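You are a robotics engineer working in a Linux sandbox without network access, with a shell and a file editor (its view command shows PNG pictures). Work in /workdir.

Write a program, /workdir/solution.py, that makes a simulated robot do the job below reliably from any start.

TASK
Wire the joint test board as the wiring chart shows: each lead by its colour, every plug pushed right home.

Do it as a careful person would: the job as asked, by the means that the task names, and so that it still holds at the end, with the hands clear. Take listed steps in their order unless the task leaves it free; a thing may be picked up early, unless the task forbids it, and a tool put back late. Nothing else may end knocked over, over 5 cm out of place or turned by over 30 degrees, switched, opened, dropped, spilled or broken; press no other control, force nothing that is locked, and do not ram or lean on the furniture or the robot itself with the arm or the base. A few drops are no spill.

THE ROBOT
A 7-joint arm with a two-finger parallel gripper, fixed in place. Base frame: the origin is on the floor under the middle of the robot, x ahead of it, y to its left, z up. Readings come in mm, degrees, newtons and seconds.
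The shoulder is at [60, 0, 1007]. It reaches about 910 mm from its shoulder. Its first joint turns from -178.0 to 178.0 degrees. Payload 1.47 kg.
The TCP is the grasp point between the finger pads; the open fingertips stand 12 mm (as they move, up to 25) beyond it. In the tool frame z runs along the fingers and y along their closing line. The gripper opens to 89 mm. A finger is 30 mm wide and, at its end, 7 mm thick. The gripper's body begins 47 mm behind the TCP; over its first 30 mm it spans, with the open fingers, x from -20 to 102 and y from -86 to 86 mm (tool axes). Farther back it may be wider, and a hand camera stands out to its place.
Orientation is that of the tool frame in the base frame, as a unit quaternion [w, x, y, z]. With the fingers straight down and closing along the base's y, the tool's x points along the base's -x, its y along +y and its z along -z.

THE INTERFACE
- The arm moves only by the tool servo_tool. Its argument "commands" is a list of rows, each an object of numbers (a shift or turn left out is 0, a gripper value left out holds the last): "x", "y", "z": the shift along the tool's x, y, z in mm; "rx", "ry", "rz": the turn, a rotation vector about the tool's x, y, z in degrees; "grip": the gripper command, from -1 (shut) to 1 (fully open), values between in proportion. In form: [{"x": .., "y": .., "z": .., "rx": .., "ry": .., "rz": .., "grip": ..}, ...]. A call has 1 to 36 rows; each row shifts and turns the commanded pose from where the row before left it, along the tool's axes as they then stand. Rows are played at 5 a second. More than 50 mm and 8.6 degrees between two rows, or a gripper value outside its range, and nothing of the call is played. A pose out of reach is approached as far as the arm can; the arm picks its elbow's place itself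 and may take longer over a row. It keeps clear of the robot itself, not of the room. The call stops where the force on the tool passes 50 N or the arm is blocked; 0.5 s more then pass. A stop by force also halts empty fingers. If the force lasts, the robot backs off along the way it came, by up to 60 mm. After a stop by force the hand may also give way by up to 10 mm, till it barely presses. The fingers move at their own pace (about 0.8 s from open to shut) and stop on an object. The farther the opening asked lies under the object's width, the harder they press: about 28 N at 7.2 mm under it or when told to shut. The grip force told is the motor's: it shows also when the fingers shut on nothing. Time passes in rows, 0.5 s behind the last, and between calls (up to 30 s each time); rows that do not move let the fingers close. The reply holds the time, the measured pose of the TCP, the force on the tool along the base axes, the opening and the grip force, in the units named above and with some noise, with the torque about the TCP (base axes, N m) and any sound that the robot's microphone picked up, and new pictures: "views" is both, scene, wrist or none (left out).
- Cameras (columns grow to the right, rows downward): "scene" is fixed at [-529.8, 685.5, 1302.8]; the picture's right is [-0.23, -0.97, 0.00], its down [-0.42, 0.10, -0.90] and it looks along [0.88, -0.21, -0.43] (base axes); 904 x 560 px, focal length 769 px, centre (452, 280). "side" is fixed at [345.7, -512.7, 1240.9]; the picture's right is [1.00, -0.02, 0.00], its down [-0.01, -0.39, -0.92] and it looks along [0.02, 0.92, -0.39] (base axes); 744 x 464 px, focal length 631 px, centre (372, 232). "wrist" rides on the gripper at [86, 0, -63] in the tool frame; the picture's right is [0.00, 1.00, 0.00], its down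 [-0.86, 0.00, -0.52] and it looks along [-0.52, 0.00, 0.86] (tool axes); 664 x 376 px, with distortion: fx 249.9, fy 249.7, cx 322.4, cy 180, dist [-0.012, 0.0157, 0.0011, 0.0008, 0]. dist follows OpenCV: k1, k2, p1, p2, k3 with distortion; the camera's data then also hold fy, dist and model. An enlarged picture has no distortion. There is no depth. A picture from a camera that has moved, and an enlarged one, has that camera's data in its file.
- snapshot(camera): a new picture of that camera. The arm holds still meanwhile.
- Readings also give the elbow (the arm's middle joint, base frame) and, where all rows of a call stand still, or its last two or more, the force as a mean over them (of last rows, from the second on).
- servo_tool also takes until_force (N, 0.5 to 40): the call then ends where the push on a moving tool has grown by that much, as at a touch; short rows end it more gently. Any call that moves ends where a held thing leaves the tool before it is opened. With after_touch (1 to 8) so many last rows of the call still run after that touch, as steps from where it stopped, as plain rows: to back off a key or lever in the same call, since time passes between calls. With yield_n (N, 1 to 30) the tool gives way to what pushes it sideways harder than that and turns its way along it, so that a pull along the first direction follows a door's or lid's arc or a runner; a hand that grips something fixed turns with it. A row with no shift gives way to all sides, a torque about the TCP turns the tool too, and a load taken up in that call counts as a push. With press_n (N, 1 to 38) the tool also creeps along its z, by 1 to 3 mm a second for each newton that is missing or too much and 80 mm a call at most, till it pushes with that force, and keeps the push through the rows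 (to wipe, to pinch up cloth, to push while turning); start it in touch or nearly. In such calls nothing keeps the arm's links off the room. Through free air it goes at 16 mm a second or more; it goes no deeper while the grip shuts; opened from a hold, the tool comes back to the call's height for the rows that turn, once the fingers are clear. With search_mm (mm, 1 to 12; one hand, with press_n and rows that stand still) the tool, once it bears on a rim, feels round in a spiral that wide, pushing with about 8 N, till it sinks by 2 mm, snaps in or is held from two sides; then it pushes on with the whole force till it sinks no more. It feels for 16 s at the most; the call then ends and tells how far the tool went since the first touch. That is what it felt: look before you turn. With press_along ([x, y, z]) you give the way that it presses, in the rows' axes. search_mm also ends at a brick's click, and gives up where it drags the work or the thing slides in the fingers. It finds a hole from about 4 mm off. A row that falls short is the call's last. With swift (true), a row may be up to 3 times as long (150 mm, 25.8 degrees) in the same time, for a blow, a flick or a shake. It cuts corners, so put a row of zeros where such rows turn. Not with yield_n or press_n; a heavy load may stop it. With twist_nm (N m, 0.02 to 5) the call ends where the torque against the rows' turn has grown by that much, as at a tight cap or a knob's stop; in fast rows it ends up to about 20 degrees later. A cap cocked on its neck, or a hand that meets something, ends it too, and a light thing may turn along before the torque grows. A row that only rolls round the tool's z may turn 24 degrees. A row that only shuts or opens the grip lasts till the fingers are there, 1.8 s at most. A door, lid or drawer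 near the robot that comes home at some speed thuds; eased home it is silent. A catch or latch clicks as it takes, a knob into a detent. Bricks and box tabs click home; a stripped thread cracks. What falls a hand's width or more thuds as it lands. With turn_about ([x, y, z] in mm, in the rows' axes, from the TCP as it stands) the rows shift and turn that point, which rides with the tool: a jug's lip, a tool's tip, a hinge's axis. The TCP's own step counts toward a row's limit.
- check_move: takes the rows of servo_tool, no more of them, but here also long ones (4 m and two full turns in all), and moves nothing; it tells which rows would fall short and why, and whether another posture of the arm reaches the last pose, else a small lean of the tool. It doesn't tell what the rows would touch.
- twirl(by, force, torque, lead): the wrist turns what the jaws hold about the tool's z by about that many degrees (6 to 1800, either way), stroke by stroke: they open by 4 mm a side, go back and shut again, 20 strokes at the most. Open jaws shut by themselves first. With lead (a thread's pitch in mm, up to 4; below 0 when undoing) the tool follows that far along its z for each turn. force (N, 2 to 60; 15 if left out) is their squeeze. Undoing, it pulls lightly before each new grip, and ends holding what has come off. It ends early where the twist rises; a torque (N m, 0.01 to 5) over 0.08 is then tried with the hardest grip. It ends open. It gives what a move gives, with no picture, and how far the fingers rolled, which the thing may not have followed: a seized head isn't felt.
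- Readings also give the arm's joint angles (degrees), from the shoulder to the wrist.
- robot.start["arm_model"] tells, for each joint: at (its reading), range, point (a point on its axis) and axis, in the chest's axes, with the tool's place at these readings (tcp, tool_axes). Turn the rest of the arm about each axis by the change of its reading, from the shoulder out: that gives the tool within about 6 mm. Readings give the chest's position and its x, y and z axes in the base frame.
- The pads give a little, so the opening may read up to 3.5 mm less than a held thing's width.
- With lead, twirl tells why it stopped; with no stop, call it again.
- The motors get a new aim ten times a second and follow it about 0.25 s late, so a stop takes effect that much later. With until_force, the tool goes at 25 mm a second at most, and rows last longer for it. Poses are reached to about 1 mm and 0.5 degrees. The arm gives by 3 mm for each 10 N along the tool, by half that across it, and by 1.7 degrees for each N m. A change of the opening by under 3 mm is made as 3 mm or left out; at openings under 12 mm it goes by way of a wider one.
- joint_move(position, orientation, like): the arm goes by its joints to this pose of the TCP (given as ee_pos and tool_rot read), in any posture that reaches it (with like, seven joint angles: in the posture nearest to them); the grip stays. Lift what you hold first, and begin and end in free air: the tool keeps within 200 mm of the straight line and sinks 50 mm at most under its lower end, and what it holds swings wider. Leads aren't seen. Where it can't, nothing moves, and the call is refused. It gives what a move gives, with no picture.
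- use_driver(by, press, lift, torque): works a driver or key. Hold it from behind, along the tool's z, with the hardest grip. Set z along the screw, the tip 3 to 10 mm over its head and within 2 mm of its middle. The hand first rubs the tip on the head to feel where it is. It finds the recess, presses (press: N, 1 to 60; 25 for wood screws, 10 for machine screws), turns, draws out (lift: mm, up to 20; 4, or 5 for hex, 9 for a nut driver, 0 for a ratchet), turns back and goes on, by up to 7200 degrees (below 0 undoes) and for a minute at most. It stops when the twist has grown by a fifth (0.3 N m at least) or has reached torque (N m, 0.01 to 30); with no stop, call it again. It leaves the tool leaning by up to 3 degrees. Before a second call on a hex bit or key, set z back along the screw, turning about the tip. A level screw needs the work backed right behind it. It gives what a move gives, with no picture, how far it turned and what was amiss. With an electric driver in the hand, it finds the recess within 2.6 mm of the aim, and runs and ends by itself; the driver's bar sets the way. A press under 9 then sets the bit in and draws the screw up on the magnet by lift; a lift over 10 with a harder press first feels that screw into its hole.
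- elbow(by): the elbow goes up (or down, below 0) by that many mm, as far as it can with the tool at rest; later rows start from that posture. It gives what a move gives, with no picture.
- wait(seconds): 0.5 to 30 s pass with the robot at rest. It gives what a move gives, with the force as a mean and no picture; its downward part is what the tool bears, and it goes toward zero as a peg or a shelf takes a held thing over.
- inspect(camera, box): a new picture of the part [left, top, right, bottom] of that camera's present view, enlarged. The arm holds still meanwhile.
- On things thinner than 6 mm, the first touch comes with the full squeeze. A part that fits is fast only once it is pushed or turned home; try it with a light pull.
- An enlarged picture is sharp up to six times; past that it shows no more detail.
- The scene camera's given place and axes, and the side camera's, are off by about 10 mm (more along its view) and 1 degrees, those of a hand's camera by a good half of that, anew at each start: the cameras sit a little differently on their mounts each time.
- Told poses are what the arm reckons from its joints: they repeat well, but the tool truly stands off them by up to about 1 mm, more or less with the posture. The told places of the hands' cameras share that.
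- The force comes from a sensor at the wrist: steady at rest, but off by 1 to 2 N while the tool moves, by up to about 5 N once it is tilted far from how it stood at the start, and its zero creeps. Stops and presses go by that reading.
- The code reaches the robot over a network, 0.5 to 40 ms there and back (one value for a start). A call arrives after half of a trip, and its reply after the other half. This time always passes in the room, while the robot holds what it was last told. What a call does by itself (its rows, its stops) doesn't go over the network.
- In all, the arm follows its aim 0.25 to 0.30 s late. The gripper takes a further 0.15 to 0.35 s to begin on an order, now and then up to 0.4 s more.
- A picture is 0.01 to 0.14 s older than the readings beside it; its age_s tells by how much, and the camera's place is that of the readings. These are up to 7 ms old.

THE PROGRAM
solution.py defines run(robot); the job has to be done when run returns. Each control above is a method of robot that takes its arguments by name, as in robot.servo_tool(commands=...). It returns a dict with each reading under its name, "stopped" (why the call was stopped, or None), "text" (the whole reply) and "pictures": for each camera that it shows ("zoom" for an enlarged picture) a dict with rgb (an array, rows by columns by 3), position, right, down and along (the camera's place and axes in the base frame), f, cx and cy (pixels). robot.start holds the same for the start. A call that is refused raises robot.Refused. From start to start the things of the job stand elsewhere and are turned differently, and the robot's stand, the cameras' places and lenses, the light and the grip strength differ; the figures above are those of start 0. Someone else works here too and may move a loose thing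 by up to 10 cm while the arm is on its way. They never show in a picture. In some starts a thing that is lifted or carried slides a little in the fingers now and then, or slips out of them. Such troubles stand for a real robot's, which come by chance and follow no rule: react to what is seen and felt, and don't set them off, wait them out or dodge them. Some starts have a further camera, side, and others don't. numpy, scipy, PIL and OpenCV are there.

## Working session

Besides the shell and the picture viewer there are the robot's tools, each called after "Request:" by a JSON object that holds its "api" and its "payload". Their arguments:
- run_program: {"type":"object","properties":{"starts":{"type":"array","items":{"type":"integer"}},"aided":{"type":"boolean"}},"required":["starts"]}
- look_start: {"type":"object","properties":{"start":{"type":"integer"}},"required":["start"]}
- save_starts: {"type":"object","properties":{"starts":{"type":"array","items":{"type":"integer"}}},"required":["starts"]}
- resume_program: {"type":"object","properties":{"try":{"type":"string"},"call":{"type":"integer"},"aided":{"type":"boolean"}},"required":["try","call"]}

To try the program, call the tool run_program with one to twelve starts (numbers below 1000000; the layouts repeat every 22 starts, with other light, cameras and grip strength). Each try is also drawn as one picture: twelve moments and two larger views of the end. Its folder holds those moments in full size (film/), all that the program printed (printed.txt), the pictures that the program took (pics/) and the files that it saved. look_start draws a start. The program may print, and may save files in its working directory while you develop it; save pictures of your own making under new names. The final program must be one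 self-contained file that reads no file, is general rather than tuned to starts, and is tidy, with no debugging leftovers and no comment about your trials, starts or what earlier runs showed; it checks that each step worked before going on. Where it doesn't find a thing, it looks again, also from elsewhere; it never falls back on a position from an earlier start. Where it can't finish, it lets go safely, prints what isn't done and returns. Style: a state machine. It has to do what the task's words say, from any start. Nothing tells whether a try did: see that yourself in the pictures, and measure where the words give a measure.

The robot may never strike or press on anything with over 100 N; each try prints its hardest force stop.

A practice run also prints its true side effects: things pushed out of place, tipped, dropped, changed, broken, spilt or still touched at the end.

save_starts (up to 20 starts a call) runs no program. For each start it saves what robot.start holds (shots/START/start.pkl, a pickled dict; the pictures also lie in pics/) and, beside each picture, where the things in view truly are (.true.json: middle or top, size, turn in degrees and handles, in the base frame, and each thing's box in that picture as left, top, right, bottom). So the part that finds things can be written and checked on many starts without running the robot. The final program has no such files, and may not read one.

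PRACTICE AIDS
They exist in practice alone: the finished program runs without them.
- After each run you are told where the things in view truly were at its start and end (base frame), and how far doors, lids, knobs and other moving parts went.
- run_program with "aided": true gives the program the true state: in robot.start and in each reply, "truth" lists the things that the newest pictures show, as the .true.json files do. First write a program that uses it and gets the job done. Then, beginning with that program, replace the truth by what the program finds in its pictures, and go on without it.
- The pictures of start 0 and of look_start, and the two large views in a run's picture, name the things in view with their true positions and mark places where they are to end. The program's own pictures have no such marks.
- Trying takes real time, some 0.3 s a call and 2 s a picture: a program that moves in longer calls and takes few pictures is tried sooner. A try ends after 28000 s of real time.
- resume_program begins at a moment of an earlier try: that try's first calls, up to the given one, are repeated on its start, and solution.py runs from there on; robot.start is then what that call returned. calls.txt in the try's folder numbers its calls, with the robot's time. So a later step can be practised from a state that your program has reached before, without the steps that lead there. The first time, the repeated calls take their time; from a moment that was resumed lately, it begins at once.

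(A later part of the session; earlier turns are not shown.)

```bash
cd /workdir; ls; cat mk.sh; wc -l src/*.py; cat src/a_base.py
```

```text
e1.py
e2.py
e3.py
e4.py
e5.py
e6.py
e7.py
lib0.py
mk.sh
pics
runs
shots
solution.py
src
start0
tmp
#!/bin/bash
# build solution.py from the sources plus optional dev hooks
cd /workdir/src; cat a_base.py b_table.py c_plugs.py d_job.py "$@" > ../solution.py
  529 src/a_base.py
   74 src/b_table.py
  226 src/c_plugs.py
  556 src/d_job.py
   19 src/dev_exp.py
   29 src/dev_fault.py
   91 src/dev_log.py
   18 src/dev_p.py
   33 src/dev_resume.py
   33 src/dev_truth.py
 1608 total
"""Wires the joint test board as its chart shows.

The board is measured with the wrist camera. Each lead is then wired plug by plug: find the
plug, pick it up, see how it sits in the fingers, press it into its socket until it snaps and
try it with a light pull.
Lengths are in mm, angles in degrees, forces in N.
"""
import itertools
import math
from collections import Counter, namedtuple

import cv2
import numpy as np
from scipy import ndimage, optimize
from scipy.spatial.transform import Rotation

# The chart: the lead that each socket takes. In this order the hand stays off the plugs that are in.
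WIRING = {
    "POWER": "red", "24 V OUT": "red", "JOINT ENCODER": "grey", "DRIVE ENCODER": "grey",
    "CH A": "yellow", "CURRENT": "yellow", "CH B": "blue", "FORCE": "blue",
}

# A way to wire a lead: the socket to begin with, and where the other plug then comes to rest: to the right (0) or
# left (180), so far from that socket, and pushed so far round by its cable. Each lead has a curl of its own; the
# first way suits it as it is taken from the mat, the second where it has been turned over since.
Way = namedtuple("Way", "socket side span drift")
WAYS = {
    "red": (Way("POWER", 0, 160, 0), Way("POWER", 180, 180, 0)),
    "grey": (Way("JOINT ENCODER", 0, 220, 28), Way("DRIVE ENCODER", 0, 160, 0)),
    "yellow": (Way("CH A", 0, 160, 0), Way("CH A", 0, 220, 28)),
    "blue": (Way("CH B", 0, 160, 0), Way("CH B", 0, 220, 28)),
}

# The board's frame: x to the right, y to the back, z up from the table.
SOCKETS = {
    "24 V OUT": (-93, 50, 56), "JOINT ENCODER": (0, 50, 56), "FORCE": (93, 50, 44),
    "POWER": (-106, -50, 44), "DRIVE ENCODER": (-52, -50, 44), "CURRENT": (2, -50, 44),
    "CH A": (64, -50, 44), "CH B": (110, -50, 44),
}
Block = namedtuple("Block", "x0 x1 y0 y1 top colour")
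BLOCKS = (
    Block(-140, 140, -100, 100, 10, "metal"),
    Block(-133, -53, 12, 88, 56, "grey"), Block(-40, 40, 12, 88, 56, "orange"),
    Block(53, 133, 12, 88, 44, "green"), Block(-133, 29, -88, -12, 44, "blue"),
    Block(41, 133, -88, -12, 44, "grey"),
)
BARE_SPOT = (-79, -50, 44)  # a flat place on top, between two sockets
PLATE = 21.4  # side of the pale square round each socket
REAR_LINE, CHART_HEIGHT = 125, 270  # behind that line stand the chart and the instruments
MAT_HEIGHT = 8
SHOULDER_OVER_TABLE = 257  # roughly, till the board has been measured
TABLE_COLOUR = np.array([160, 155, 150])  # pictures are balanced to give the table this colour

# A plug's frame: the origin in its front face, x toward the cable, y across its width.
# first: the end to take its lead by on the mat, the left (-1) or the right (1).
Plug = namedtuple("Plug", "colour width height pin pin_width pin_height keyed first")
PLUGS = {plug.colour: plug for plug in (
    Plug("red", 14, 14, 10, 5, 5, False, -1), Plug("grey", 16, 14, 14, 12, 7.6, True, 1),
    Plug("yellow", 14, 14, 15, 3, 3, False, -1), Plug("blue", 14, 14, 15, 3, 3, False, -1))}
BODY_LENGTH, RELIEF_END = 26, 36
MIDDLE = np.array([BODY_LENGTH / 2, 0, 0])

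FINGER_TIP, FINGER_HALF_WIDTH = 25, 15
OPENING = 32  # the fingers' opening round a plug
MOST_STRAIN = 30  # postures that strain the arm more are not used
MAST = np.array([-165, 165])  # where the mast on the robot's stand is, from the shoulder

X, Y, UP = np.eye(3)


# ---------------------------------------------------------------------------------- geometry

def unit(v):
    return v / np.maximum(np.linalg.norm(v, axis=-1, keepdims=True), 1e-9)


def ramp(values, zero, one):
    return np.clip((values - zero) / (one - zero), 0, 1)


def turn(axis, degrees):
    return Rotation.from_rotvec(np.multiply.outer(np.radians(degrees), axis)).as_matrix()


def heading(azimuth):
    return turn(UP, azimuth) @ X


def azimuth_of(v):
    return math.degrees(math.atan2(v[1], v[0]))


def wrap(degrees):
    return (degrees + 180) % 360 - 180


def attitude(azimuth, tilt):
    """Axes with z down and x toward the azimuth, then x raised by the tilt."""
    return turn(UP, azimuth) @ turn(X, 180) @ turn(Y, tilt)


class Pose:
    def __init__(self, axes, place):
        self.axes, self.place = np.asarray(axes, float), np.asarray(place, float)

    def __matmul__(self, other):
        return Pose(self.axes @ other.axes, self.outer(other.place))

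    def inverse(self):
        return Pose(self.axes.T, -self.place @ self.axes)

    def outer(self, points):
        return np.asarray(points) @ self.axes.T + self.place

    def inner(self, points):
        return (np.asarray(points) - self.place) @ self.axes

    def shifted(self, shift):
        return Pose(self.axes, self.place + shift)

    def backed(self, distance):
        return self.shifted(-distance * self.axes[:, 2])

    def turned(self, axis, degrees, pivot=np.zeros(3)):
        """Turned about one of its own axes, through a point of its own."""
        rotation = turn(axis, degrees)
        return self @ Pose(rotation, pivot - rotation @ pivot)

    def angle_to(self, other):
        return math.degrees(Rotation.from_matrix(self.axes.T @ other.axes).magnitude())

    @property
    def azimuth(self):
        return azimuth_of(self.axes[:, 1]) + 90


def small_pose(values):
    return Pose(Rotation.from_rotvec(values[3:], degrees=True).as_matrix(), values[:3])


def grid(xs, ys, zs):
    return np.stack(np.meshgrid(xs, ys, zs, indexing="ij"), -1).astype(float)


def corners(box):
    return grid(box[0:2], box[2:4], box[4:6]).reshape(-1, 3)


def filling(box, spacing):
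    sides = [np.linspace(a, b, math.ceil((b - a) / spacing) + 1) for a, b in zip(box[::2], box[1::2])]
    return grid(*sides).reshape(-1, 3)


# ----------------------------------------------------------------------------------- the arm

def finger_boxes(opening):
    """The fingers and their links as boxes (x0, x1, y0, y1, z0, z1) in the tool's frame."""
    pad, half = opening / 2, FINGER_HALF_WIDTH
    right = [(-half, half, pad, pad + 7, 5, FINGER_TIP), (-half, half, pad, pad + 15, -22, 5),
             (-half, half, pad, pad + 28, -38, -20), (-half, half, pad, pad + 42, -50, -36)]
    return right + [(x0, x1, -y1, -y0, z0, z1) for x0, x1, y0, y1, z0, z1 in right]


# The open hand as points: the fingers, then the gap between their links and, with a margin, the
# body, its box, the camera and the wrist.
HAND = np.concatenate([filling(box, 5) for box in finger_boxes(OPENING)] + [filling(box, 12) for box in (
    (-12, 12, -12, 12, -44, -20), (-23, 23, -58, 58, -65, -44), (-28, 28, -52, 52, -90, -65),
    (-35, 35, -50, 50, -120, -90), (-57, -32, -21, 21, -119, -75), (66, 94, -16, 16, -97, -57),
    (80, 106, -16, 16, -97, -72), (30, 80, -10, 10, -120, -85), (-43, 43, -45, 45, -250, -120))])


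class Kinematics:
    """The arm's joints, to find postures clear of their limits, the table, the mast and a straight wrist."""

    def __init__(self, start):
        model = start["arm_model"]
        chest = Pose(np.transpose(start["chest axes"]), start["chest position"])
        self.zero = np.array(model["at"])
        self.low, self.high = np.transpose(model["range"])
        self.points = chest.outer(model["point"])
        self.axes = unit(np.array(model["axis"]) @ chest.axes.T)
        self.tool = chest @ Pose(np.transpose(model["tool_axes"]), model["tcp"])
        self.shoulder = self.points[1]

    def bearing(self, place):
        return azimuth_of(place - self.shoulder)

    def forward(self, joints):
        """For each row of joint angles: the tool's axes and place, and each joint's point and axis."""
        vectors = (self.axes * np.radians(joints - self.zero)[..., None]).reshape(-1, 3)
        turns = Rotation.from_rotvec(vectors).as_matrix().reshape(-1, 7, 3, 3)
        link, origin, points, axes = np.eye(3)[None], np.zeros((len(joints), 3)), [], []
        for point, axis, rotation in zip(self.points, self.axes, turns.swapaxes(0, 1)):
            points.append(origin + link @ point)
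            link = link @ rotation
            axes.append(link @ axis)
            origin = points[-1] - link @ point
        return link @ self.tool.axes, origin + link @ self.tool.place, np.stack(points, 1), np.stack(axes, 1)

    def pose(self, joints):
        axes, place = self.forward(joints[None])[:2]
        return Pose(axes[0], place[0])

    def solve(self, pose, joints, stiffness=1):
        """Leads rows of joint angles to the pose, the third joint staying. Gives them and their strain.

        With little stiffness only the tool's place is met, and its axes go as they may.
        """
        for _ in range(24):
            tool_axes, place, points, axes = self.forward(joints)
            miss = np.c_[(pose.place - place) / 300,
                         stiffness * Rotation.from_matrix(pose.axes @ tool_axes.swapaxes(1, 2)).as_rotvec()]
            columns = np.concatenate([np.cross(axes, place[:, None] - points) / 300, stiffness * axes], 2)
            columns[:, 2] = 0
            step = np.degrees(columns @ np.linalg.solve(
                columns.swapaxes(1, 2) @ columns + 1e-3 * np.eye(6), miss[..., None]))[..., 0]
            joints = joints + step / np.maximum(np.abs(step).max(1, keepdims=True) / 25, 1)
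            joints = np.clip(joints, self.low + 2, self.high - 2)
        elbow, wrist = points[:, 3] - self.shoulder, points[:, 5] - self.shoulder
        stretch = np.linalg.norm(wrist, axis=1)
        gap = np.linalg.norm(np.linspace(elbow, wrist, 7)[..., :2] - MAST, axis=-1).min(0)
        margin = np.minimum(joints - self.low, self.high - joints)
        strain = ((np.maximum(22 - margin, 0) ** 2).sum(1) / 12 + 0.4 * np.maximum(30 - np.abs(joints[:, 5]), 0)
                  + 8 * (joints[:, 5] < 0) + np.abs(joints[:, 2]) / 12 + np.maximum(-140 - wrist[:, 2], 0) / 3
                  + np.maximum(np.abs(stretch - 433) - 175, 0) / 3 + np.maximum(140 - gap, 0) ** 2 / 70)
        possible = ((np.abs(miss).max(1) < 4e-3) & (stretch > 228) & (stretch < 638) & (wrist[:, 2] > -185)
                    & (gap > 95))
        return joints, np.where(possible, strain, np.inf)

    def posture(self, pose, near=None):
        """The joint angles that hold the pose most easily, and their strain: infinite if none do."""
        bearing = self.bearing(pose.backed(240).place)
        spin = -wrap(pose.azimuth - bearing)
        seeds = [[bearing - 0.8 * swivel, 10, swivel, 120, roll, 60, np.clip(spin - roll, -170, 170)]
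                 for swivel in range(-75, 76, 25) for roll in (0, -110, 110)]
        joints, strain = self.solve(pose, np.array(seeds))
        best = np.argmin(strain if near is None else strain + np.abs(joints - near).max(1) / 25)
        return joints[best], strain[best]


class Arm:
    def __init__(self, robot):
        self.robot = robot
        self.reading = robot.start
        self.kinematics = Kinematics(robot.start)
        self.wide = View(robot.start["pictures"]["wrist"])
        self.mount = self.pose.inverse() @ self.wide.pose
        self.mount_error = small_pose(np.zeros(6))
        self.gain = None

    @property
    def pose(self):
        w, x, y, z = self.reading["tool_rot"]
        return Pose(Rotation.from_quat([x, y, z, w]).as_matrix(), self.reading["ee_pos"])

    @property
    def width(self):
        return self.reading["width"]

    @property
    def joints(self):
        return np.array(self.reading["joint angles"])

    def heard(self, sound):
        return any(line.startswith("heard") and sound in line for line in self.reading["text"].splitlines())

    def strain(self, *poses):
        return max(self.kinematics.posture(pose)[1] for pose in poses)

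    def suits(self, pose):
        """Whether the arm holds that pose easily in the posture that it has now."""
        return self.kinematics.solve(pose, self.joints[None])[1][0] < MOST_STRAIN + 10

    def eased(self, pose):
        """That pose, with the fingers leant outward or inward, and shifted so, as far as the arm needs it."""
        bearing, leans = self.kinematics.bearing(pose.place), range(-24, 49, 12)
        for shift in (0, -40, 40, -80, -120, -160):
            options = [Pose(turn(heading(bearing - 90), lean) @ pose.axes, pose.place + shift * heading(bearing))
                       for lean in leans]
            costs = [self.strain(option) + abs(lean) / 3 for option, lean in zip(options, leans)]
            if min(costs) < MOST_STRAIN:
                return options[np.argmin(costs)]
        return pose

    def is_at(self, pose):
        return np.linalg.norm(pose.place - self.pose.place) < 4 and pose.angle_to(self.pose) < 3

    def rows(self, start, end, step, ease):
        """Rows along a straight line that never turn the wrist through its limit."""
        bearing = self.kinematics.bearing(start.place)
        sweep = wrap(self.kinematics.bearing(end.place) - bearing)
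        spin = wrap(end.azimuth - start.azimuth)
        if abs(spin) > 40:
            spin = sweep + wrap(end.azimuth - bearing - sweep) - wrap(start.azimuth - bearing)
        rest = Rotation.from_matrix(start.axes.T @ turn(UP, -spin) @ end.axes).as_rotvec()
        count = math.ceil(max(np.linalg.norm(end.place - start.place) / step,
                              (abs(spin) + math.degrees(np.linalg.norm(rest))) / 8.4, 1))
        rows, last = [], start
        speeds = np.convolve(np.ones(count), np.hanning(ease + 2)[1:-1])
        for share in speeds.cumsum() / speeds.sum():
            axes = turn(UP, share * spin) @ start.axes @ Rotation.from_rotvec(share * rest).as_matrix()
            pose = Pose(axes, start.place + share * (end.place - start.place))
            change = last.inverse() @ pose
            values = np.r_[change.place, Rotation.from_matrix(change.axes).as_rotvec(degrees=True)]
            rows.append(dict(zip(("x", "y", "z", "rx", "ry", "rz"), values.tolist())))
            last = pose
        return rows

    def move(self, *poses, step=30, ease=1, opening=None, **options):
        """Goes straight through the poses, gathering speed over ease rows. Tells whether it came to the last."""
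        path = (self.pose,) + poses
        rows = [row for start, end in zip(path, poses) for row in self.rows(start, end, step, ease)]
        if opening is not None:
            rows[0]["grip"] = opening / 44.5 - 1
        for first in range(0, len(rows), 36):
            self.reading = self.robot.servo_tool(commands=rows[first:first + 36], **options)
            if self.reading["stopped"]:
                break
        return self.is_at(poses[-1])

    def legs(self, goal, floor, then):
        """Stations (pose, joints) of a way to the goal that keeps the hand above the floor."""
        kinematics, first = self.kinematics, self.joints
        last = kinematics.posture(then or goal, first)[0]
        last, strain = kinematics.solve(goal, last[None])
        last, strain = (last[0], strain[0]) if strain[0] < np.inf else kinematics.posture(goal, first)
        if strain == np.inf:
            return []
        stations = []
        for share in np.linspace(0, 1, math.ceil(np.abs(last - first).max() / 55) + 1):
            joints = first + share * (last - first)
            axes = kinematics.pose(joints).axes
            place = self.pose.place + share * (goal.place - self.pose.place)
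            lift = max(floor - place[2] - (HAND @ axes[2]).min(), 0)
            if share == 1 and lift < 20:
                stations.append((goal, last))
            elif share > 0 or lift > 20:
                station = Pose(axes, place + lift * UP)
                if kinematics.solve(station, joints[None], 0.03)[1][0] == np.inf:
                    station = self.eased(station)
                joints = kinematics.solve(station, joints[None], 0.03)[0][0]
                stations.append((kinematics.pose(joints), joints))
        return stations

    def travel(self, goal, floor, then=None):
        """Goes by the joints, into a posture that also suits the pose after the goal. Tells whether it came there."""
        for pose, joints in self.legs(goal, floor, then):
            x, y, z, w = Rotation.from_matrix(pose.axes).as_quat().tolist()
            try:
                self.reading = self.robot.joint_move(
                    position=pose.place.tolist(), orientation=[w, x, y, z], like=joints.tolist())
            except self.robot.Refused:  # the next leg must at least begin as high
                self.move(self.pose.shifted(max(pose.place[2] - self.pose.place[2], 0) * UP))
            if self.reading["stopped"]:
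                return False
        self.wait(0.5)
        near = goal.angle_to(self.pose) < 52 and np.linalg.norm((goal.place - self.pose.place)[:2]) < 90
        return self.is_at(goal) or near and self.move(goal, step=25, until_force=12)

    def grip(self, opening):
        for _ in range(3):  # a stop by force halts the fingers
            self.reading = self.robot.servo_tool(commands=[{"grip": opening / 44.5 - 1}])
            if not self.reading["stopped"]:
                break

    def wait(self, seconds):
        self.reading = self.robot.wait(seconds=seconds)

    def press_down(self, force, tilt=0, **options):
        """Presses straight down, tilting the hand meanwhile. Tells whether something was heard to snap."""
        rows = [{}] * 2 + [{"ry": tilt / 8}] * (8 if tilt else 0) + [{}] * 2
        self.reading = self.robot.servo_tool(
            commands=rows, press_n=force, press_along=(-UP @ self.pose.axes).tolist(), **options)
        return self.heard("snap")

    def pull_up(self, force):
        """Rises by a few mm at most, till that force is felt. Such a stop leaves the hand unloaded."""
        self.move(self.pose.shifted(6 * UP), step=0.4, until_force=force)

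    def look(self, target, span=None):
        """A wrist picture, span mm wide round the target, or else the whole view."""
        height, width = self.wide.rgb.shape[:2]
        box = [0, 0, width, height]
        if span:
            local = (self.pose @ self.mount).inner(target)
            half = min(self.wide.focal * span / 2 / local[2] / width, 0.5) * np.array([width, height])
            middle = self.wide.centre + self.wide.focal * local[:2] / local[2]
            middle = np.clip(middle, half, [width, height] - half)
            box = [int(v) for v in np.r_[middle - half, middle + half]]
        picture = self.robot.inspect(camera="wrist", box=box)["pictures"]["zoom"]
        view = View(picture, self.mount_error, self.gain)
        view.clear[view.cover([self.pose.outer(corners(box)) for box in finger_boxes(self.width)])] = 0
        return view


# ---------------------------------------------------------------------------------- pictures

def closed(mask, size):
    return cv2.morphologyEx(mask.astype(np.uint8), cv2.MORPH_CLOSE, np.ones((size, size))) > 0


def opened(mask, size):
    return cv2.morphologyEx(mask.astype(np.uint8), cv2.MORPH_OPEN, np.ones((size, size))) > 0


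class View:
    """A picture and the pinhole camera that took it."""

    def __init__(self, picture, mount_error=None, gain=None):
        self.rgb = picture["rgb"].astype(np.float32)
        if gain is None:
            paleness = self.rgb.min(2)
            low, high = np.percentile(paleness, [80, 97])
            gain = TABLE_COLOUR / np.median(self.rgb[(paleness >= low) & (paleness <= high)], 0)
        self.gain = gain
        self.rgb *= gain
        self.told = Pose(np.transpose([picture[k] for k in ("right", "down", "along")]), picture["position"])
        self.pose = self.told if mount_error is None else self.told @ mount_error
        self.focal = picture["f"]
        self.centre = np.array([picture["cx"], picture["cy"]])
        self.clear = np.ones(self.rgb.shape[:2], np.float32)

    def project(self, points):
        local = self.pose.inner(points)
        return self.centre - 0.5 + self.focal * local[..., :2] / np.maximum(local[..., 2:], 1)

    def on_level(self, pixel, height):
        """The point at that height that shows at the pixel."""
        ray = self.pose.axes @ np.r_[pixel + 0.5 - self.centre, self.focal]
        return self.pose.place + ray * (height - self.pose.place[2]) / ray[2]

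    def scale(self, point):
        """Pixels for each mm at that point."""
        return self.focal / max(self.pose.inner(point)[2], 50)

    def sample(self, image, points, border=cv2.BORDER_CONSTANT):
        """The image's values where the points show; outside it 0, or as the border says."""
        pixels = np.clip(self.project(points), -9, 9999).astype(np.float32)
        values = cv2.remap(image, pixels.reshape(len(pixels), -1, 2), None, cv2.INTER_LINEAR, borderMode=border)
        return values.reshape(pixels.shape[:-1] + image.shape[2:])

    def cover(self, solids):
        """The pixels that these convex solids cover."""
        mask = np.zeros(self.clear.shape, np.uint8)
        for points in solids:
            if self.pose.inner(points)[:, 2].min() > 5:
                cv2.fillConvexPoly(mask, cv2.convexHull(self.project(points).astype(np.int32)), 1)
        return mask > 0


# --------------------------------------------------------------------------------- the board

# The range of each module's hue, and its least saturation.
MODULE_COLOURS = {"orange": (10, 34, 0.48), "green": (100, 170, 0.16), "blue": (208, 240, 0.31)}


def block_corners(board, block, bottom=None):
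    """The corners of a block's top, or of all of it down to that height."""
    return board.outer(corners(block[:4] + (block.top if bottom is None else bottom, block.top)))


def spot_board(view, shoulder):
    """The board's rough pose from its three coloured modules, or None."""
    hsv = cv2.cvtColor(cv2.GaussianBlur(view.rgb, (0, 0), 1) / 255, cv2.COLOR_RGB2HSV)
    cell, top = 4, shoulder[2] - SHOULDER_OVER_TABLE + 49
    steps = np.arange(-1000, 1000, cell)
    plane = grid(steps, steps, [top])[:, :, 0]
    blobs, model = [], []
    for block in BLOCKS:
        if block.colour not in MODULE_COLOURS:
            continue
        low, high, vivid = MODULE_COLOURS[block.colour]
        mask = (hsv[..., 0] > low) & (hsv[..., 0] < high) & (hsv[..., 1] > vivid) & (hsv[..., 2] > 0.13)
        mask = opened(closed(view.sample(mask.astype(np.float32), plane) > 0.5, 5), 5)
        _, _, stats, middles = cv2.connectedComponentsWithStats(mask.astype(np.uint8))
        share = stats[1:, 4] * cell ** 2 / ((block.x1 - block.x0) * (block.y1 - block.y0))
        blobs.append([complex(*(steps[0] + cell * m[::-1])) for m in middles[1:][(share > 0.12) & (share < 3)]])
        model.append(complex(block.x0 + block.x1, block.y0 + block.y1) / 2)
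    model, best, pose = np.array(model), 45, None
    for seen in map(np.array, itertools.product(*blobs)):
        spin = np.vdot(model - model.mean(), seen - seen.mean())
        spin /= abs(spin)
        origin = seen.mean() - spin * model.mean()
        misfit = np.abs(origin + spin * model - seen).max()
        if misfit < best:
            best, pose = misfit, Pose(turn(UP, np.angle(spin, deg=True)), [origin.real, origin.imag, top - 49])
    return pose


def find_plates(view, board, names, reach):
    """Where the socket plates show, within reach mm of where they should: {name: pixel}."""
    cell, rim = 0.25, 14
    steps = np.arange(-rim - reach, rim + reach + cell / 2, cell)
    patch = grid(steps, steps, [0])[:, :, 0]
    half, gap, inner = round(PLATE / 2 / cell), round(1.3 / cell), slice(round(rim / cell), -round(rim / cell))
    paleness = np.log(view.rgb.min(2) + 5)
    found = {}
    for name in names:
        points = board.outer(patch + SOCKETS[name])
        image, clear = view.sample(paleness, points), view.sample(view.clear, points)
        sides = []
        for axis, sign in itertools.product((0, 1), (-1, 1)):
            contrast = np.roll(image, sign * gap, axis) - np.roll(image, -sign * gap, axis)
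            edge = ndimage.uniform_filter1d(clear * np.tanh(contrast / 0.4), 2 * (half - gap) + 1, 1 - axis)
            sides.append(np.roll(edge, -sign * half, axis)[inner, inner])
        score = np.min(sides, 0)
        if score.max() > 0.4:
            shift = cell * np.array(ndimage.center_of_mass(np.maximum(score - 0.7 * score.max(), 0))) - reach
            found[name] = view.project(board.outer(np.r_[shift, 0] + SOCKETS[name]))
    return found


def fit_board(board, sightings, mount_error=None, height_slack=30):
    """The board's pose, the camera's mounting error (unless known) and the misfit in mm, from (view, plates) pairs."""
    def unpack(values):
        return board @ Pose(turn(UP, values[3]), values[:3]), mount_error or small_pose(values[4:])

    def misses(values):
        pose, error = unpack(values)
        result = []
        for view, plates in sightings:
            view.pose = view.told @ error
            for name, pixel in plates.items():
                socket = pose.outer(SOCKETS[name])
                result.extend((view.project(socket) - pixel) / view.scale(socket))
        return np.r_[result, values[2] / height_slack, values[4:7] / 15, values[7:] / 2]

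    fit = optimize.least_squares(misses, np.zeros(10), loss="soft_l1", f_scale=0.5)
    return unpack(fit.x) + (np.median(np.abs(misses(fit.x)[:-7])),)
```

```bash
cd /workdir; cat src/b_table.py
```

```text
# --------------------------------------------------------------------------------- the table

class Table:
    """A map round the board: how high things stand, where the mat lies and where the top is bare."""

    CELL = 2
    XS, YS = np.arange(-500, 800, CELL), np.arange(-550, 450, CELL)

    def __init__(self, board):
        self.board = board
        self.top, self.yaw = board.place[2], azimuth_of(board.axes[:, 0])
        self.cells = grid(self.XS, self.YS, [0])[:, :, 0]
        self.mat, self.bare = np.zeros((2,) + self.cells.shape[:2], bool)
        self.blocks = np.zeros(self.mat.shape)
        for block in BLOCKS:
            xs, ys = self.index([[block.x0 - 2, block.y0 - 2], [block.x1 + 4, block.y1 + 4]])
            self.blocks[slice(*xs), slice(*ys)] = block.top
        self.ground = self.heights = self.blocks
        right, behind = self.cells[..., 0] - BLOCKS[0].x1, self.cells[..., 1] - REAR_LINE
        self.front = behind < 0.45 * np.maximum(right, 0)
        self.beside_chart = right > 10 + 0.45 * behind  # the chart itself is as pale as the bare top

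    def index(self, local):
        cells = np.rint((np.asarray(local)[..., :2] - [self.XS[0], self.YS[0]]) / self.CELL).astype(int)
        return np.clip(cells[..., 0], 0, len(self.XS) - 1), np.clip(cells[..., 1], 0, len(self.YS) - 1)

    def at(self, layer, points):
        return layer[self.index(self.board.inner(points))]

    def update(self, view):
        """Enters what the view shows of the bare top and of the blue-grey mat."""
        points = self.board.outer(self.cells + MAT_HEIGHT / 2 * UP)
        seen = view.sample(cv2.erode(view.clear, np.ones((9, 9))), points) > 0.99
        colour = view.sample(cv2.GaussianBlur(view.rgb, (0, 0), 1.5), points) + 1
        light = colour.sum(2) / TABLE_COLOUR.sum()
        cool = (colour[..., 2] - colour[..., 0]) / (colour[..., 2] + colour[..., 0])
        green = colour[..., 1] / (colour[..., 2] + colour[..., 0])
        mat = (light > 0.36) & (light < 0.75) & (cool > 0.06) & (cool < 0.22) & (green > 0.5)
        bare = (light > 0.8) & (np.abs(cool + 0.03) < 0.04)
        self.bare |= seen & (mat | bare)
        mat = closed(np.where(seen, mat, self.mat), 19)
        self.mat = mat & ndimage.maximum_filter(opened(mat, 25), 17)
        self.ground = np.maximum(self.blocks, self.mat * MAT_HEIGHT)

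    def mat_middle(self):
        labels, count = ndimage.label(self.mat)
        if count:
            return self.board.outer(self.cells[labels == np.bincount(labels[self.mat]).argmax()].mean(0))
        return None

    def set_plugs(self, plugs):
        """Renews the heights, with these plugs as obstacles, and a steep slope for what stands at the rear."""
        free = self.front | self.mat | self.beside_chart & closed(self.bare, 15)
        rear = 2 * self.CELL * ndimage.distance_transform_edt(~free)
        self.heights = np.maximum(self.ground, np.minimum(rear, CHART_HEIGHT))
        shape = np.r_[filling((0, BODY_LENGTH, -9, 9, -8, 8), 1.3), filling((0, RELIEF_END + 3, -6, 6, -6, 6), 1.3)]
        for plug in plugs:
            points = plug.outer(shape)
            np.maximum.at(self.heights, self.index(self.board.inner(points)), points[:, 2] - self.top)

    def height_over(self, points):
        return points[..., 2] - self.top - self.at(self.heights, points)

    def clearance(self, tool):
        return self.height_over(tool.outer(HAND)).min()

    def cramp(self):
        """A layer that tells how badly a plug would lie at each place: near the board, an edge or other things."""
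        from_board = ndimage.distance_transform_edt(self.blocks == 0) * self.CELL
        free = closed(self.bare | (from_board < 25), 15) & (self.front | self.mat)
        room = ndimage.distance_transform_edt(free) * self.CELL
        return (np.maximum(45 - room, 0) ** 2 + np.maximum(55 - from_board, 0) ** 2) / 20 + 500 * (room == 0)
```

```bash
cd /workdir; cat src/c_plugs.py
```

```text
# --------------------------------------------------------------------------------- the plugs

PLUG_HUES = {"red": (-25, 13), "yellow": (36, 64), "blue": (205, 245)}
Fit = namedtuple("Fit", "score pose scores")  # scores: for each view, the share of the outline that meets an edge


def sideways(plug):
    """The same plug, with its frame rolled by a quarter turn."""
    return plug._replace(width=plug.height, height=plug.width, pin_width=plug.pin_height, pin_height=plug.pin_width)


class PlugView:
    """A view, with a measure for each pixel of how much it looks like one kind of plug."""

    def __init__(self, view, plug, board, held=False):
        self.view, self.plug, self.held = view, plug, held
        rgb = cv2.GaussianBlur(view.rgb, (0, 0), 0.8) + 1
        hue, saturation, value = cv2.split(cv2.cvtColor(rgb, cv2.COLOR_RGB2HSV))
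        if plug.colour in PLUG_HUES:
            low, high = PLUG_HUES[plug.colour]
            like = ramp(np.abs(wrap(hue - (low + high) / 2)) - (high - low) / 2, 3, -3) * ramp(saturation, 0.36, 0.52)
            layers = np.sqrt(rgb)
        else:  # grey is bluer than the table, shadows included, and less blue than the mat
            tint = cv2.GaussianBlur(np.log(rgb[..., 2] / rgb[..., 0]), (0, 0), 0.8).clip(-0.1, 0.25)
            green = rgb[..., 1] / (rgb[..., 0] + rgb[..., 2])
            like = ramp(value, 145, 125) * ramp(value, 20, 35) * ramp(saturation, 0.4, 0.3) * ramp(green, 0.59, 0.55)
            if not held:
                cool = ramp(tint, -0.025, 0.02) * ramp(tint, 0.16, 0.12)
                cool[view.cover([block_corners(board, BLOCKS[0], 0)])] *= 0.6
                modules = [block_corners(board, block) for block in BLOCKS if block.colour in MODULE_COLOURS]
                cool[view.cover(modules)] = 1
                like *= cool
            layers = np.dstack([np.sqrt(rgb.sum(2)), (4 if held else 12) * tint])
        for block in BLOCKS:
            if block.colour == plug.colour and not held:  # before a module of its colour, a plug is the brighter
                top, whole = (view.cover([block_corners(board, block, bottom)]) for bottom in (None, BLOCKS[0].top))
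                if top.any():
                    like[whole] *= ramp(value[whole] / np.median(value[top]), 1.0, 1.15)
        self.like = like
        self.layers = np.dstack([like, layers])

        radius, circle = 2.6, turn(X, np.arange(0, 360, 30)) @ Y
        half = np.array([BODY_LENGTH, plug.width, plug.height]) / 2 - radius
        body = MIDDLE + corners((-1, 1) * 3)[:, None] * half + radius * unit(filling((-1, 1) * 3, 1))
        rim = RELIEF_END * X + 2.8 * circle
        self.solids = (body.reshape(-1, 3), np.r_[BODY_LENGTH * X + 4.4 * circle, rim], rim,
                       np.r_[RELIEF_END * X + 2.4 * circle, (RELIEF_END + 15) * X + 4 * circle],
                       corners((-1, 0, -0.5, 0.5, -0.5, 0.5)) * (plug.pin - 1.7, plug.pin_width, plug.pin_height))

    def thickness(self, place):
        """High where the likeness forms a blob of a plug's size."""
        like, scale = self.like * self.view.clear, self.view.scale(place)
        return cv2.GaussianBlur(like, (0, 0), 4 * scale) - cv2.GaussianBlur(like, (0, 0), 12 * scale)

    def rough_match(self, middles, axes):
        """For each middle and each axis, how well a plug there fills the likeness."""
        inside = [(along, side, 0) for along in range(-10, 11, 5) for side in (-4.5, 0, 4.5)]
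        inside += [(along, 0, 0) for along in range(16, 32, 3)]
        outside = [(along, side, 0) for along in (-10, 0, 10) for side in (-12.5, 12.5)]
        outside += [(along, side, 4) for along in (22, 30) for side in (-7, 7)] + [(-13, -4, -10), (-13, 4, -10)]
        ray = unit(middles[0] - self.view.pose.place)
        across = unit(np.cross(axes, ray))
        frames = np.stack([axes, across, np.cross(ray, across)], 1)
        within, without = (self.view.sample(self.like, middles[:, None, None] + np.array(pattern) @ frames).mean(-1)
                           for pattern in (inside, outside))
        return within - without

    def roughness(self, pose):
        """How much the light changes from mm to mm along the body: little on a plug, much on lettering."""
        across = unit(np.cross(X, pose.inner(self.view.pose.place)))
        lines = np.outer(np.arange(4, BODY_LENGTH - 3), X) + np.multiply.outer([[-3], [0], [3]], across)
        return np.median(np.abs(np.diff(np.log(self.view.sample(self.view.rgb, pose.outer(lines)).sum(-1) + 10))))

    def overlap(self, one, other):
        apart = np.subtract(*self.view.project([one.outer(MIDDLE), other.outer(MIDDLE)]))
        return np.linalg.norm(apart) < 13 * self.view.scale(one.place)

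    def outline(self, pose):
        """Points of the plug's outline, evenly spaced as they show, and their outward normals, in the plug's frame."""
        camera = pose.inner(self.view.pose.place)
        hulls = []
        for solid in self.solids:
            pixels = self.view.project(pose.outer(solid)).astype(np.float32)
            ring = solid[cv2.convexHull(pixels, returnPoints=False)[:, 0]]
            ring = np.r_[ring, ring[:1]]
            hulls.append((ring, unit(np.cross(ring[1:] - camera, ring[:-1] - camera))))
        body, relief, rim, cable, pin = hulls
        shown = [(body, [relief, cable] + [pin] * (self.plug.keyed and self.held)),
                 (relief, [cable] if camera[0] > 50 else [cable, body])]
        shown += [(pin, [body])] * self.plug.keyed + [(rim, [cable])] * self.held
        parts = []
        for (ring, normals), covers in shown:
            run = np.r_[0, np.linalg.norm(np.cross(np.diff(ring, axis=0), unit(ring[1:] - camera)), axis=1).cumsum()]
            stations = np.arange(0.4, run[-1], 0.8)
            points = np.transpose([np.interp(stations, run, values) for values in ring.T])
            free = np.all([((points - camera) @ cover.T).max(1) > 0 for _, cover in covers], 0)
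            if self.held:  # the pads mirror the plug's flanks
                free &= (np.abs(points[:, 1]) < self.plug.width / 2 - 0.6) | (points[:, 0] > BODY_LENGTH - 4)
            parts.append(np.c_[points, normals[np.searchsorted(run, stations) - 1]][free])
        return np.hsplit(np.concatenate(parts), 2)

    def edges(self, pose, points, normals, reach):
        """For each outline point: how far off its edge is, how clear that edge is, and whether it is in sight."""
        steps = np.linspace(-reach, reach, 21)
        gap = max(1.2 / self.view.scale(pose.place), reach / 8)
        offsets = np.add.outer([-gap, gap, -gap - 0.7, gap + 0.7], steps)
        near, far, inner, outer = self.view.sample(
            self.layers, pose.outer(points[:, None] + offsets[:, None, :, None] * normals[:, None]),
            cv2.BORDER_REPLICATE)
        change = np.linalg.norm((far - near)[..., 1:], axis=-1)
        fitting = (0.15 + 0.85 * inner[..., 0]) * (1 - 0.55 * outer[..., 0])
        if self.held:
            fitting = np.where(points[:, :1] > BODY_LENGTH - 0.1, 1, 1 - 0.7 * outer[..., 0] * (points[:, :1] < 4))
        strength = change / (change + 1.2) * np.where(points[:, :1] < -0.5, 0.8, fitting)
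        weights = strength ** 4 * np.exp(-2 * (steps / reach) ** 2)
        total = weights.sum(1) + 1e-12
        in_sight = self.view.sample(self.view.clear, pose.outer(points)[None])[0] + self.held > 0.9
        return weights @ steps / total, (weights * strength).sum(1) / total, in_sight


def fit_plug(views, guess, slack=(5, 5, 5, 30, 20, 20), reach=4):
    """Draws the plug's outline onto its edges in the views.

    slack tells how far the guess may be off, along and about the plug's axes.
    """
    pose, centred = guess, Pose(np.eye(3), MIDDLE)
    shifts = np.zeros((len(views), 3))  # each view may be off by a little of its own
    prior = 1 / np.r_[slack, [0.6] * shifts.size] ** 2
    for reach in np.geomspace(reach, 0.9, 14):
        rows, misses, weights, scores = [], [], [], []
        for view, shift, slot in zip(views, shifts, np.eye(len(views)) * (len(views) > 1)):
            shown = pose.shifted(pose.axes @ shift)
            points, normals = view.outline(shown)
            miss, strength, in_sight = view.edges(shown, points, normals, reach)
            rows.append(np.c_[normals, np.radians(np.cross(points - MIDDLE, normals)), np.kron(slot, normals)])
            misses.append(miss)
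            weights.append(in_sight * ramp(strength, 0.05, 0.5) / (4 * miss ** 2 + 0.44 * reach ** 2))
            met = ramp(strength, 0.05, 0.45) * ramp(np.abs(miss), 0.7, 0.2)
            scores.append(met @ in_sight / max(in_sight.sum(), 0.7 * len(met)))
        rows, misses, weights = map(np.concatenate, (rows, misses, weights))
        moved = (guess @ centred).inverse() @ pose @ centred
        so_far = np.r_[moved.place, Rotation.from_matrix(moved.axes).as_rotvec(degrees=True), shifts.ravel()]
        step = np.linalg.solve(rows.T * weights @ rows + np.diag(prior), rows.T * weights @ misses - prior * so_far)
        pose = pose @ centred @ small_pose(step[:6]) @ centred.inverse()
        shifts += step[6:].reshape(-1, 3)
    return Fit(np.mean(scores), pose, scores)


def best_fit(fits):
    return max(fits, key=lambda fit: fit.score)


def fit_any_roll(views, guess):
    return best_fit(fit_plug(views, guess.turned(X, roll)) for roll in range(0, 180 if views[0].plug.keyed else 90, 30))


def fit_nearby(view, guess):
    """Fits a plug that may have been nudged since the guess was made."""
    shifts = [np.zeros(3)] + [distance * heading(azimuth) for distance in (5, 11) for azimuth in range(0, 360, 60)]
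    return best_fit(fit_plug([view], guess.shifted(shift), (3, 3, 3, 15, 10, 15)) for shift in shifts)


def looks_home(views, seat, board):
    """Whether the views show a plug right down in its socket."""
    views, home = [PlugView(view, seat.plug._replace(keyed=False), board) for view in views], board @ seat.pose
    if not views:
        return False
    fit = best_fit(fit_plug(views, home.shifted(rise * UP), (3, 1.5, 1.5, 10, 3, 3), 3) for rise in (0, 5))
    return fit.score > 0.45 and fit.pose.place[2] < home.place[2] + 2.5


def fit_held(view, guess):
    """The pose of a plug between the fingers, where it may have slid and turned about their closing line, or None."""
    def support(pose):
        """How much more of the outline meets a clear edge than would by chance."""
        miss, strength, _ = view.edges(pose, *view.outline(pose), 0.9)
        return np.sum(ramp(strength, 0.2, 0.5) * ramp(np.abs(miss), 0.7, 0.2) - 0.3)

    side, middle = guess.axes[:, 1], guess.outer(MIDDLE)
    across = unit(np.cross(side, middle - view.view.pose.place))
    seeds = [guess.turned(Y, angle, MIDDLE).shifted(shift * across + offset * side)
             for angle in range(-28, 15, 7) for shift in np.linspace(-7.5, 7.5, 7) for offset in (-1.2, 1.2)]
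    best = max((fit_plug([view], seed, (1.5, 2, 1.5, 1, 8, 1), 2.5).pose for seed in seeds),
               key=lambda pose: support(pose) - pose.angle_to(guess) / 2 - np.linalg.norm(pose.outer(MIDDLE) - middle))
    return best if support(best) > 22 else None


def find_plugs(views, table, place, span):
    """Fits of the plugs that the views show within span mm round the place, the clearest first."""
    plug = views[0].plug

    def afloat(middles, axes):
        """How unlikely it is that a plug lies there, by its height over what would bear it."""
        along = np.array([-plug.pin, 2, BODY_LENGTH - 2]) - MIDDLE[0]
        points = middles[..., None, :] + along[:, None] * axes[..., None, :]
        depths = np.hypot(axes[..., :1], axes[..., 1:2]) * [plug.pin_height, plug.height, plug.height] / 2
        lowest = (points[..., 2] - depths - table.top - table.at(table.ground, points)).min(-1)
        return 0.3 * ramp(lowest, -3, -12) + 0.15 * ramp(lowest, 3, 25)

    steps = np.arange(-span / 2, span / 2, 3)
    space = grid(place[0] + steps, place[1] + steps, table.top + np.arange(5, 100, 3))
    blobs = np.min([view.view.sample(view.thickness(place), space) for view in views], 0)
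    blobs *= space[..., 2] > table.top + table.at(table.ground, space[:, :, :1]) + 2
    peaks = (blobs == ndimage.maximum_filter(blobs, 5)) & (blobs > 0.22)
    frames = np.array([attitude(azimuth, lean) for lean in range(-15, 90, 15)
                       for azimuth in np.arange(0, 360, 12 / math.cos(math.radians(lean)))])
    axes = frames[:, :, 0]
    guesses = []
    for peak in space[peaks][np.argsort(-blobs[peaks])[:14]]:
        middles = peak + filling((-4, 4) * 3, 4)
        match = np.mean([view.rough_match(middles, axes) for view in views], 0) - afloat(middles[:, None], axes)
        for _ in range(3):
            middle, frame = np.unravel_index(match.argmax(), match.shape)
            guesses.append((match.max(), Pose(frames[frame], middles[middle] - frames[frame] @ MIDDLE)))
            match[:, axes @ axes[frame] > 0.85] = 0
    guesses.sort(key=lambda guess: -guess[0])
    fits = [fit_plug(views, guess.shifted(along * guess.axes[:, 0]), reach=5)
            for match, guess in guesses[:14] if match > 0.4 for along in (0, -7, 7)]
    fits = [fit._replace(score=fit.score - afloat(fit.pose.outer(MIDDLE), fit.pose.axes[:, 0])) for fit in fits]
    found = []
    for fit in sorted(fits, key=lambda fit: -fit.score):
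        if fit.score > 0.45 and not any(view.overlap(fit.pose, other.pose) for view in views for other in found):
            found.append(fit_any_roll(views, fit.pose))
    return [fit for fit in found if fit.score > 0.56 and np.mean([view.roughness(fit.pose) for view in views]) < 0.033]
```

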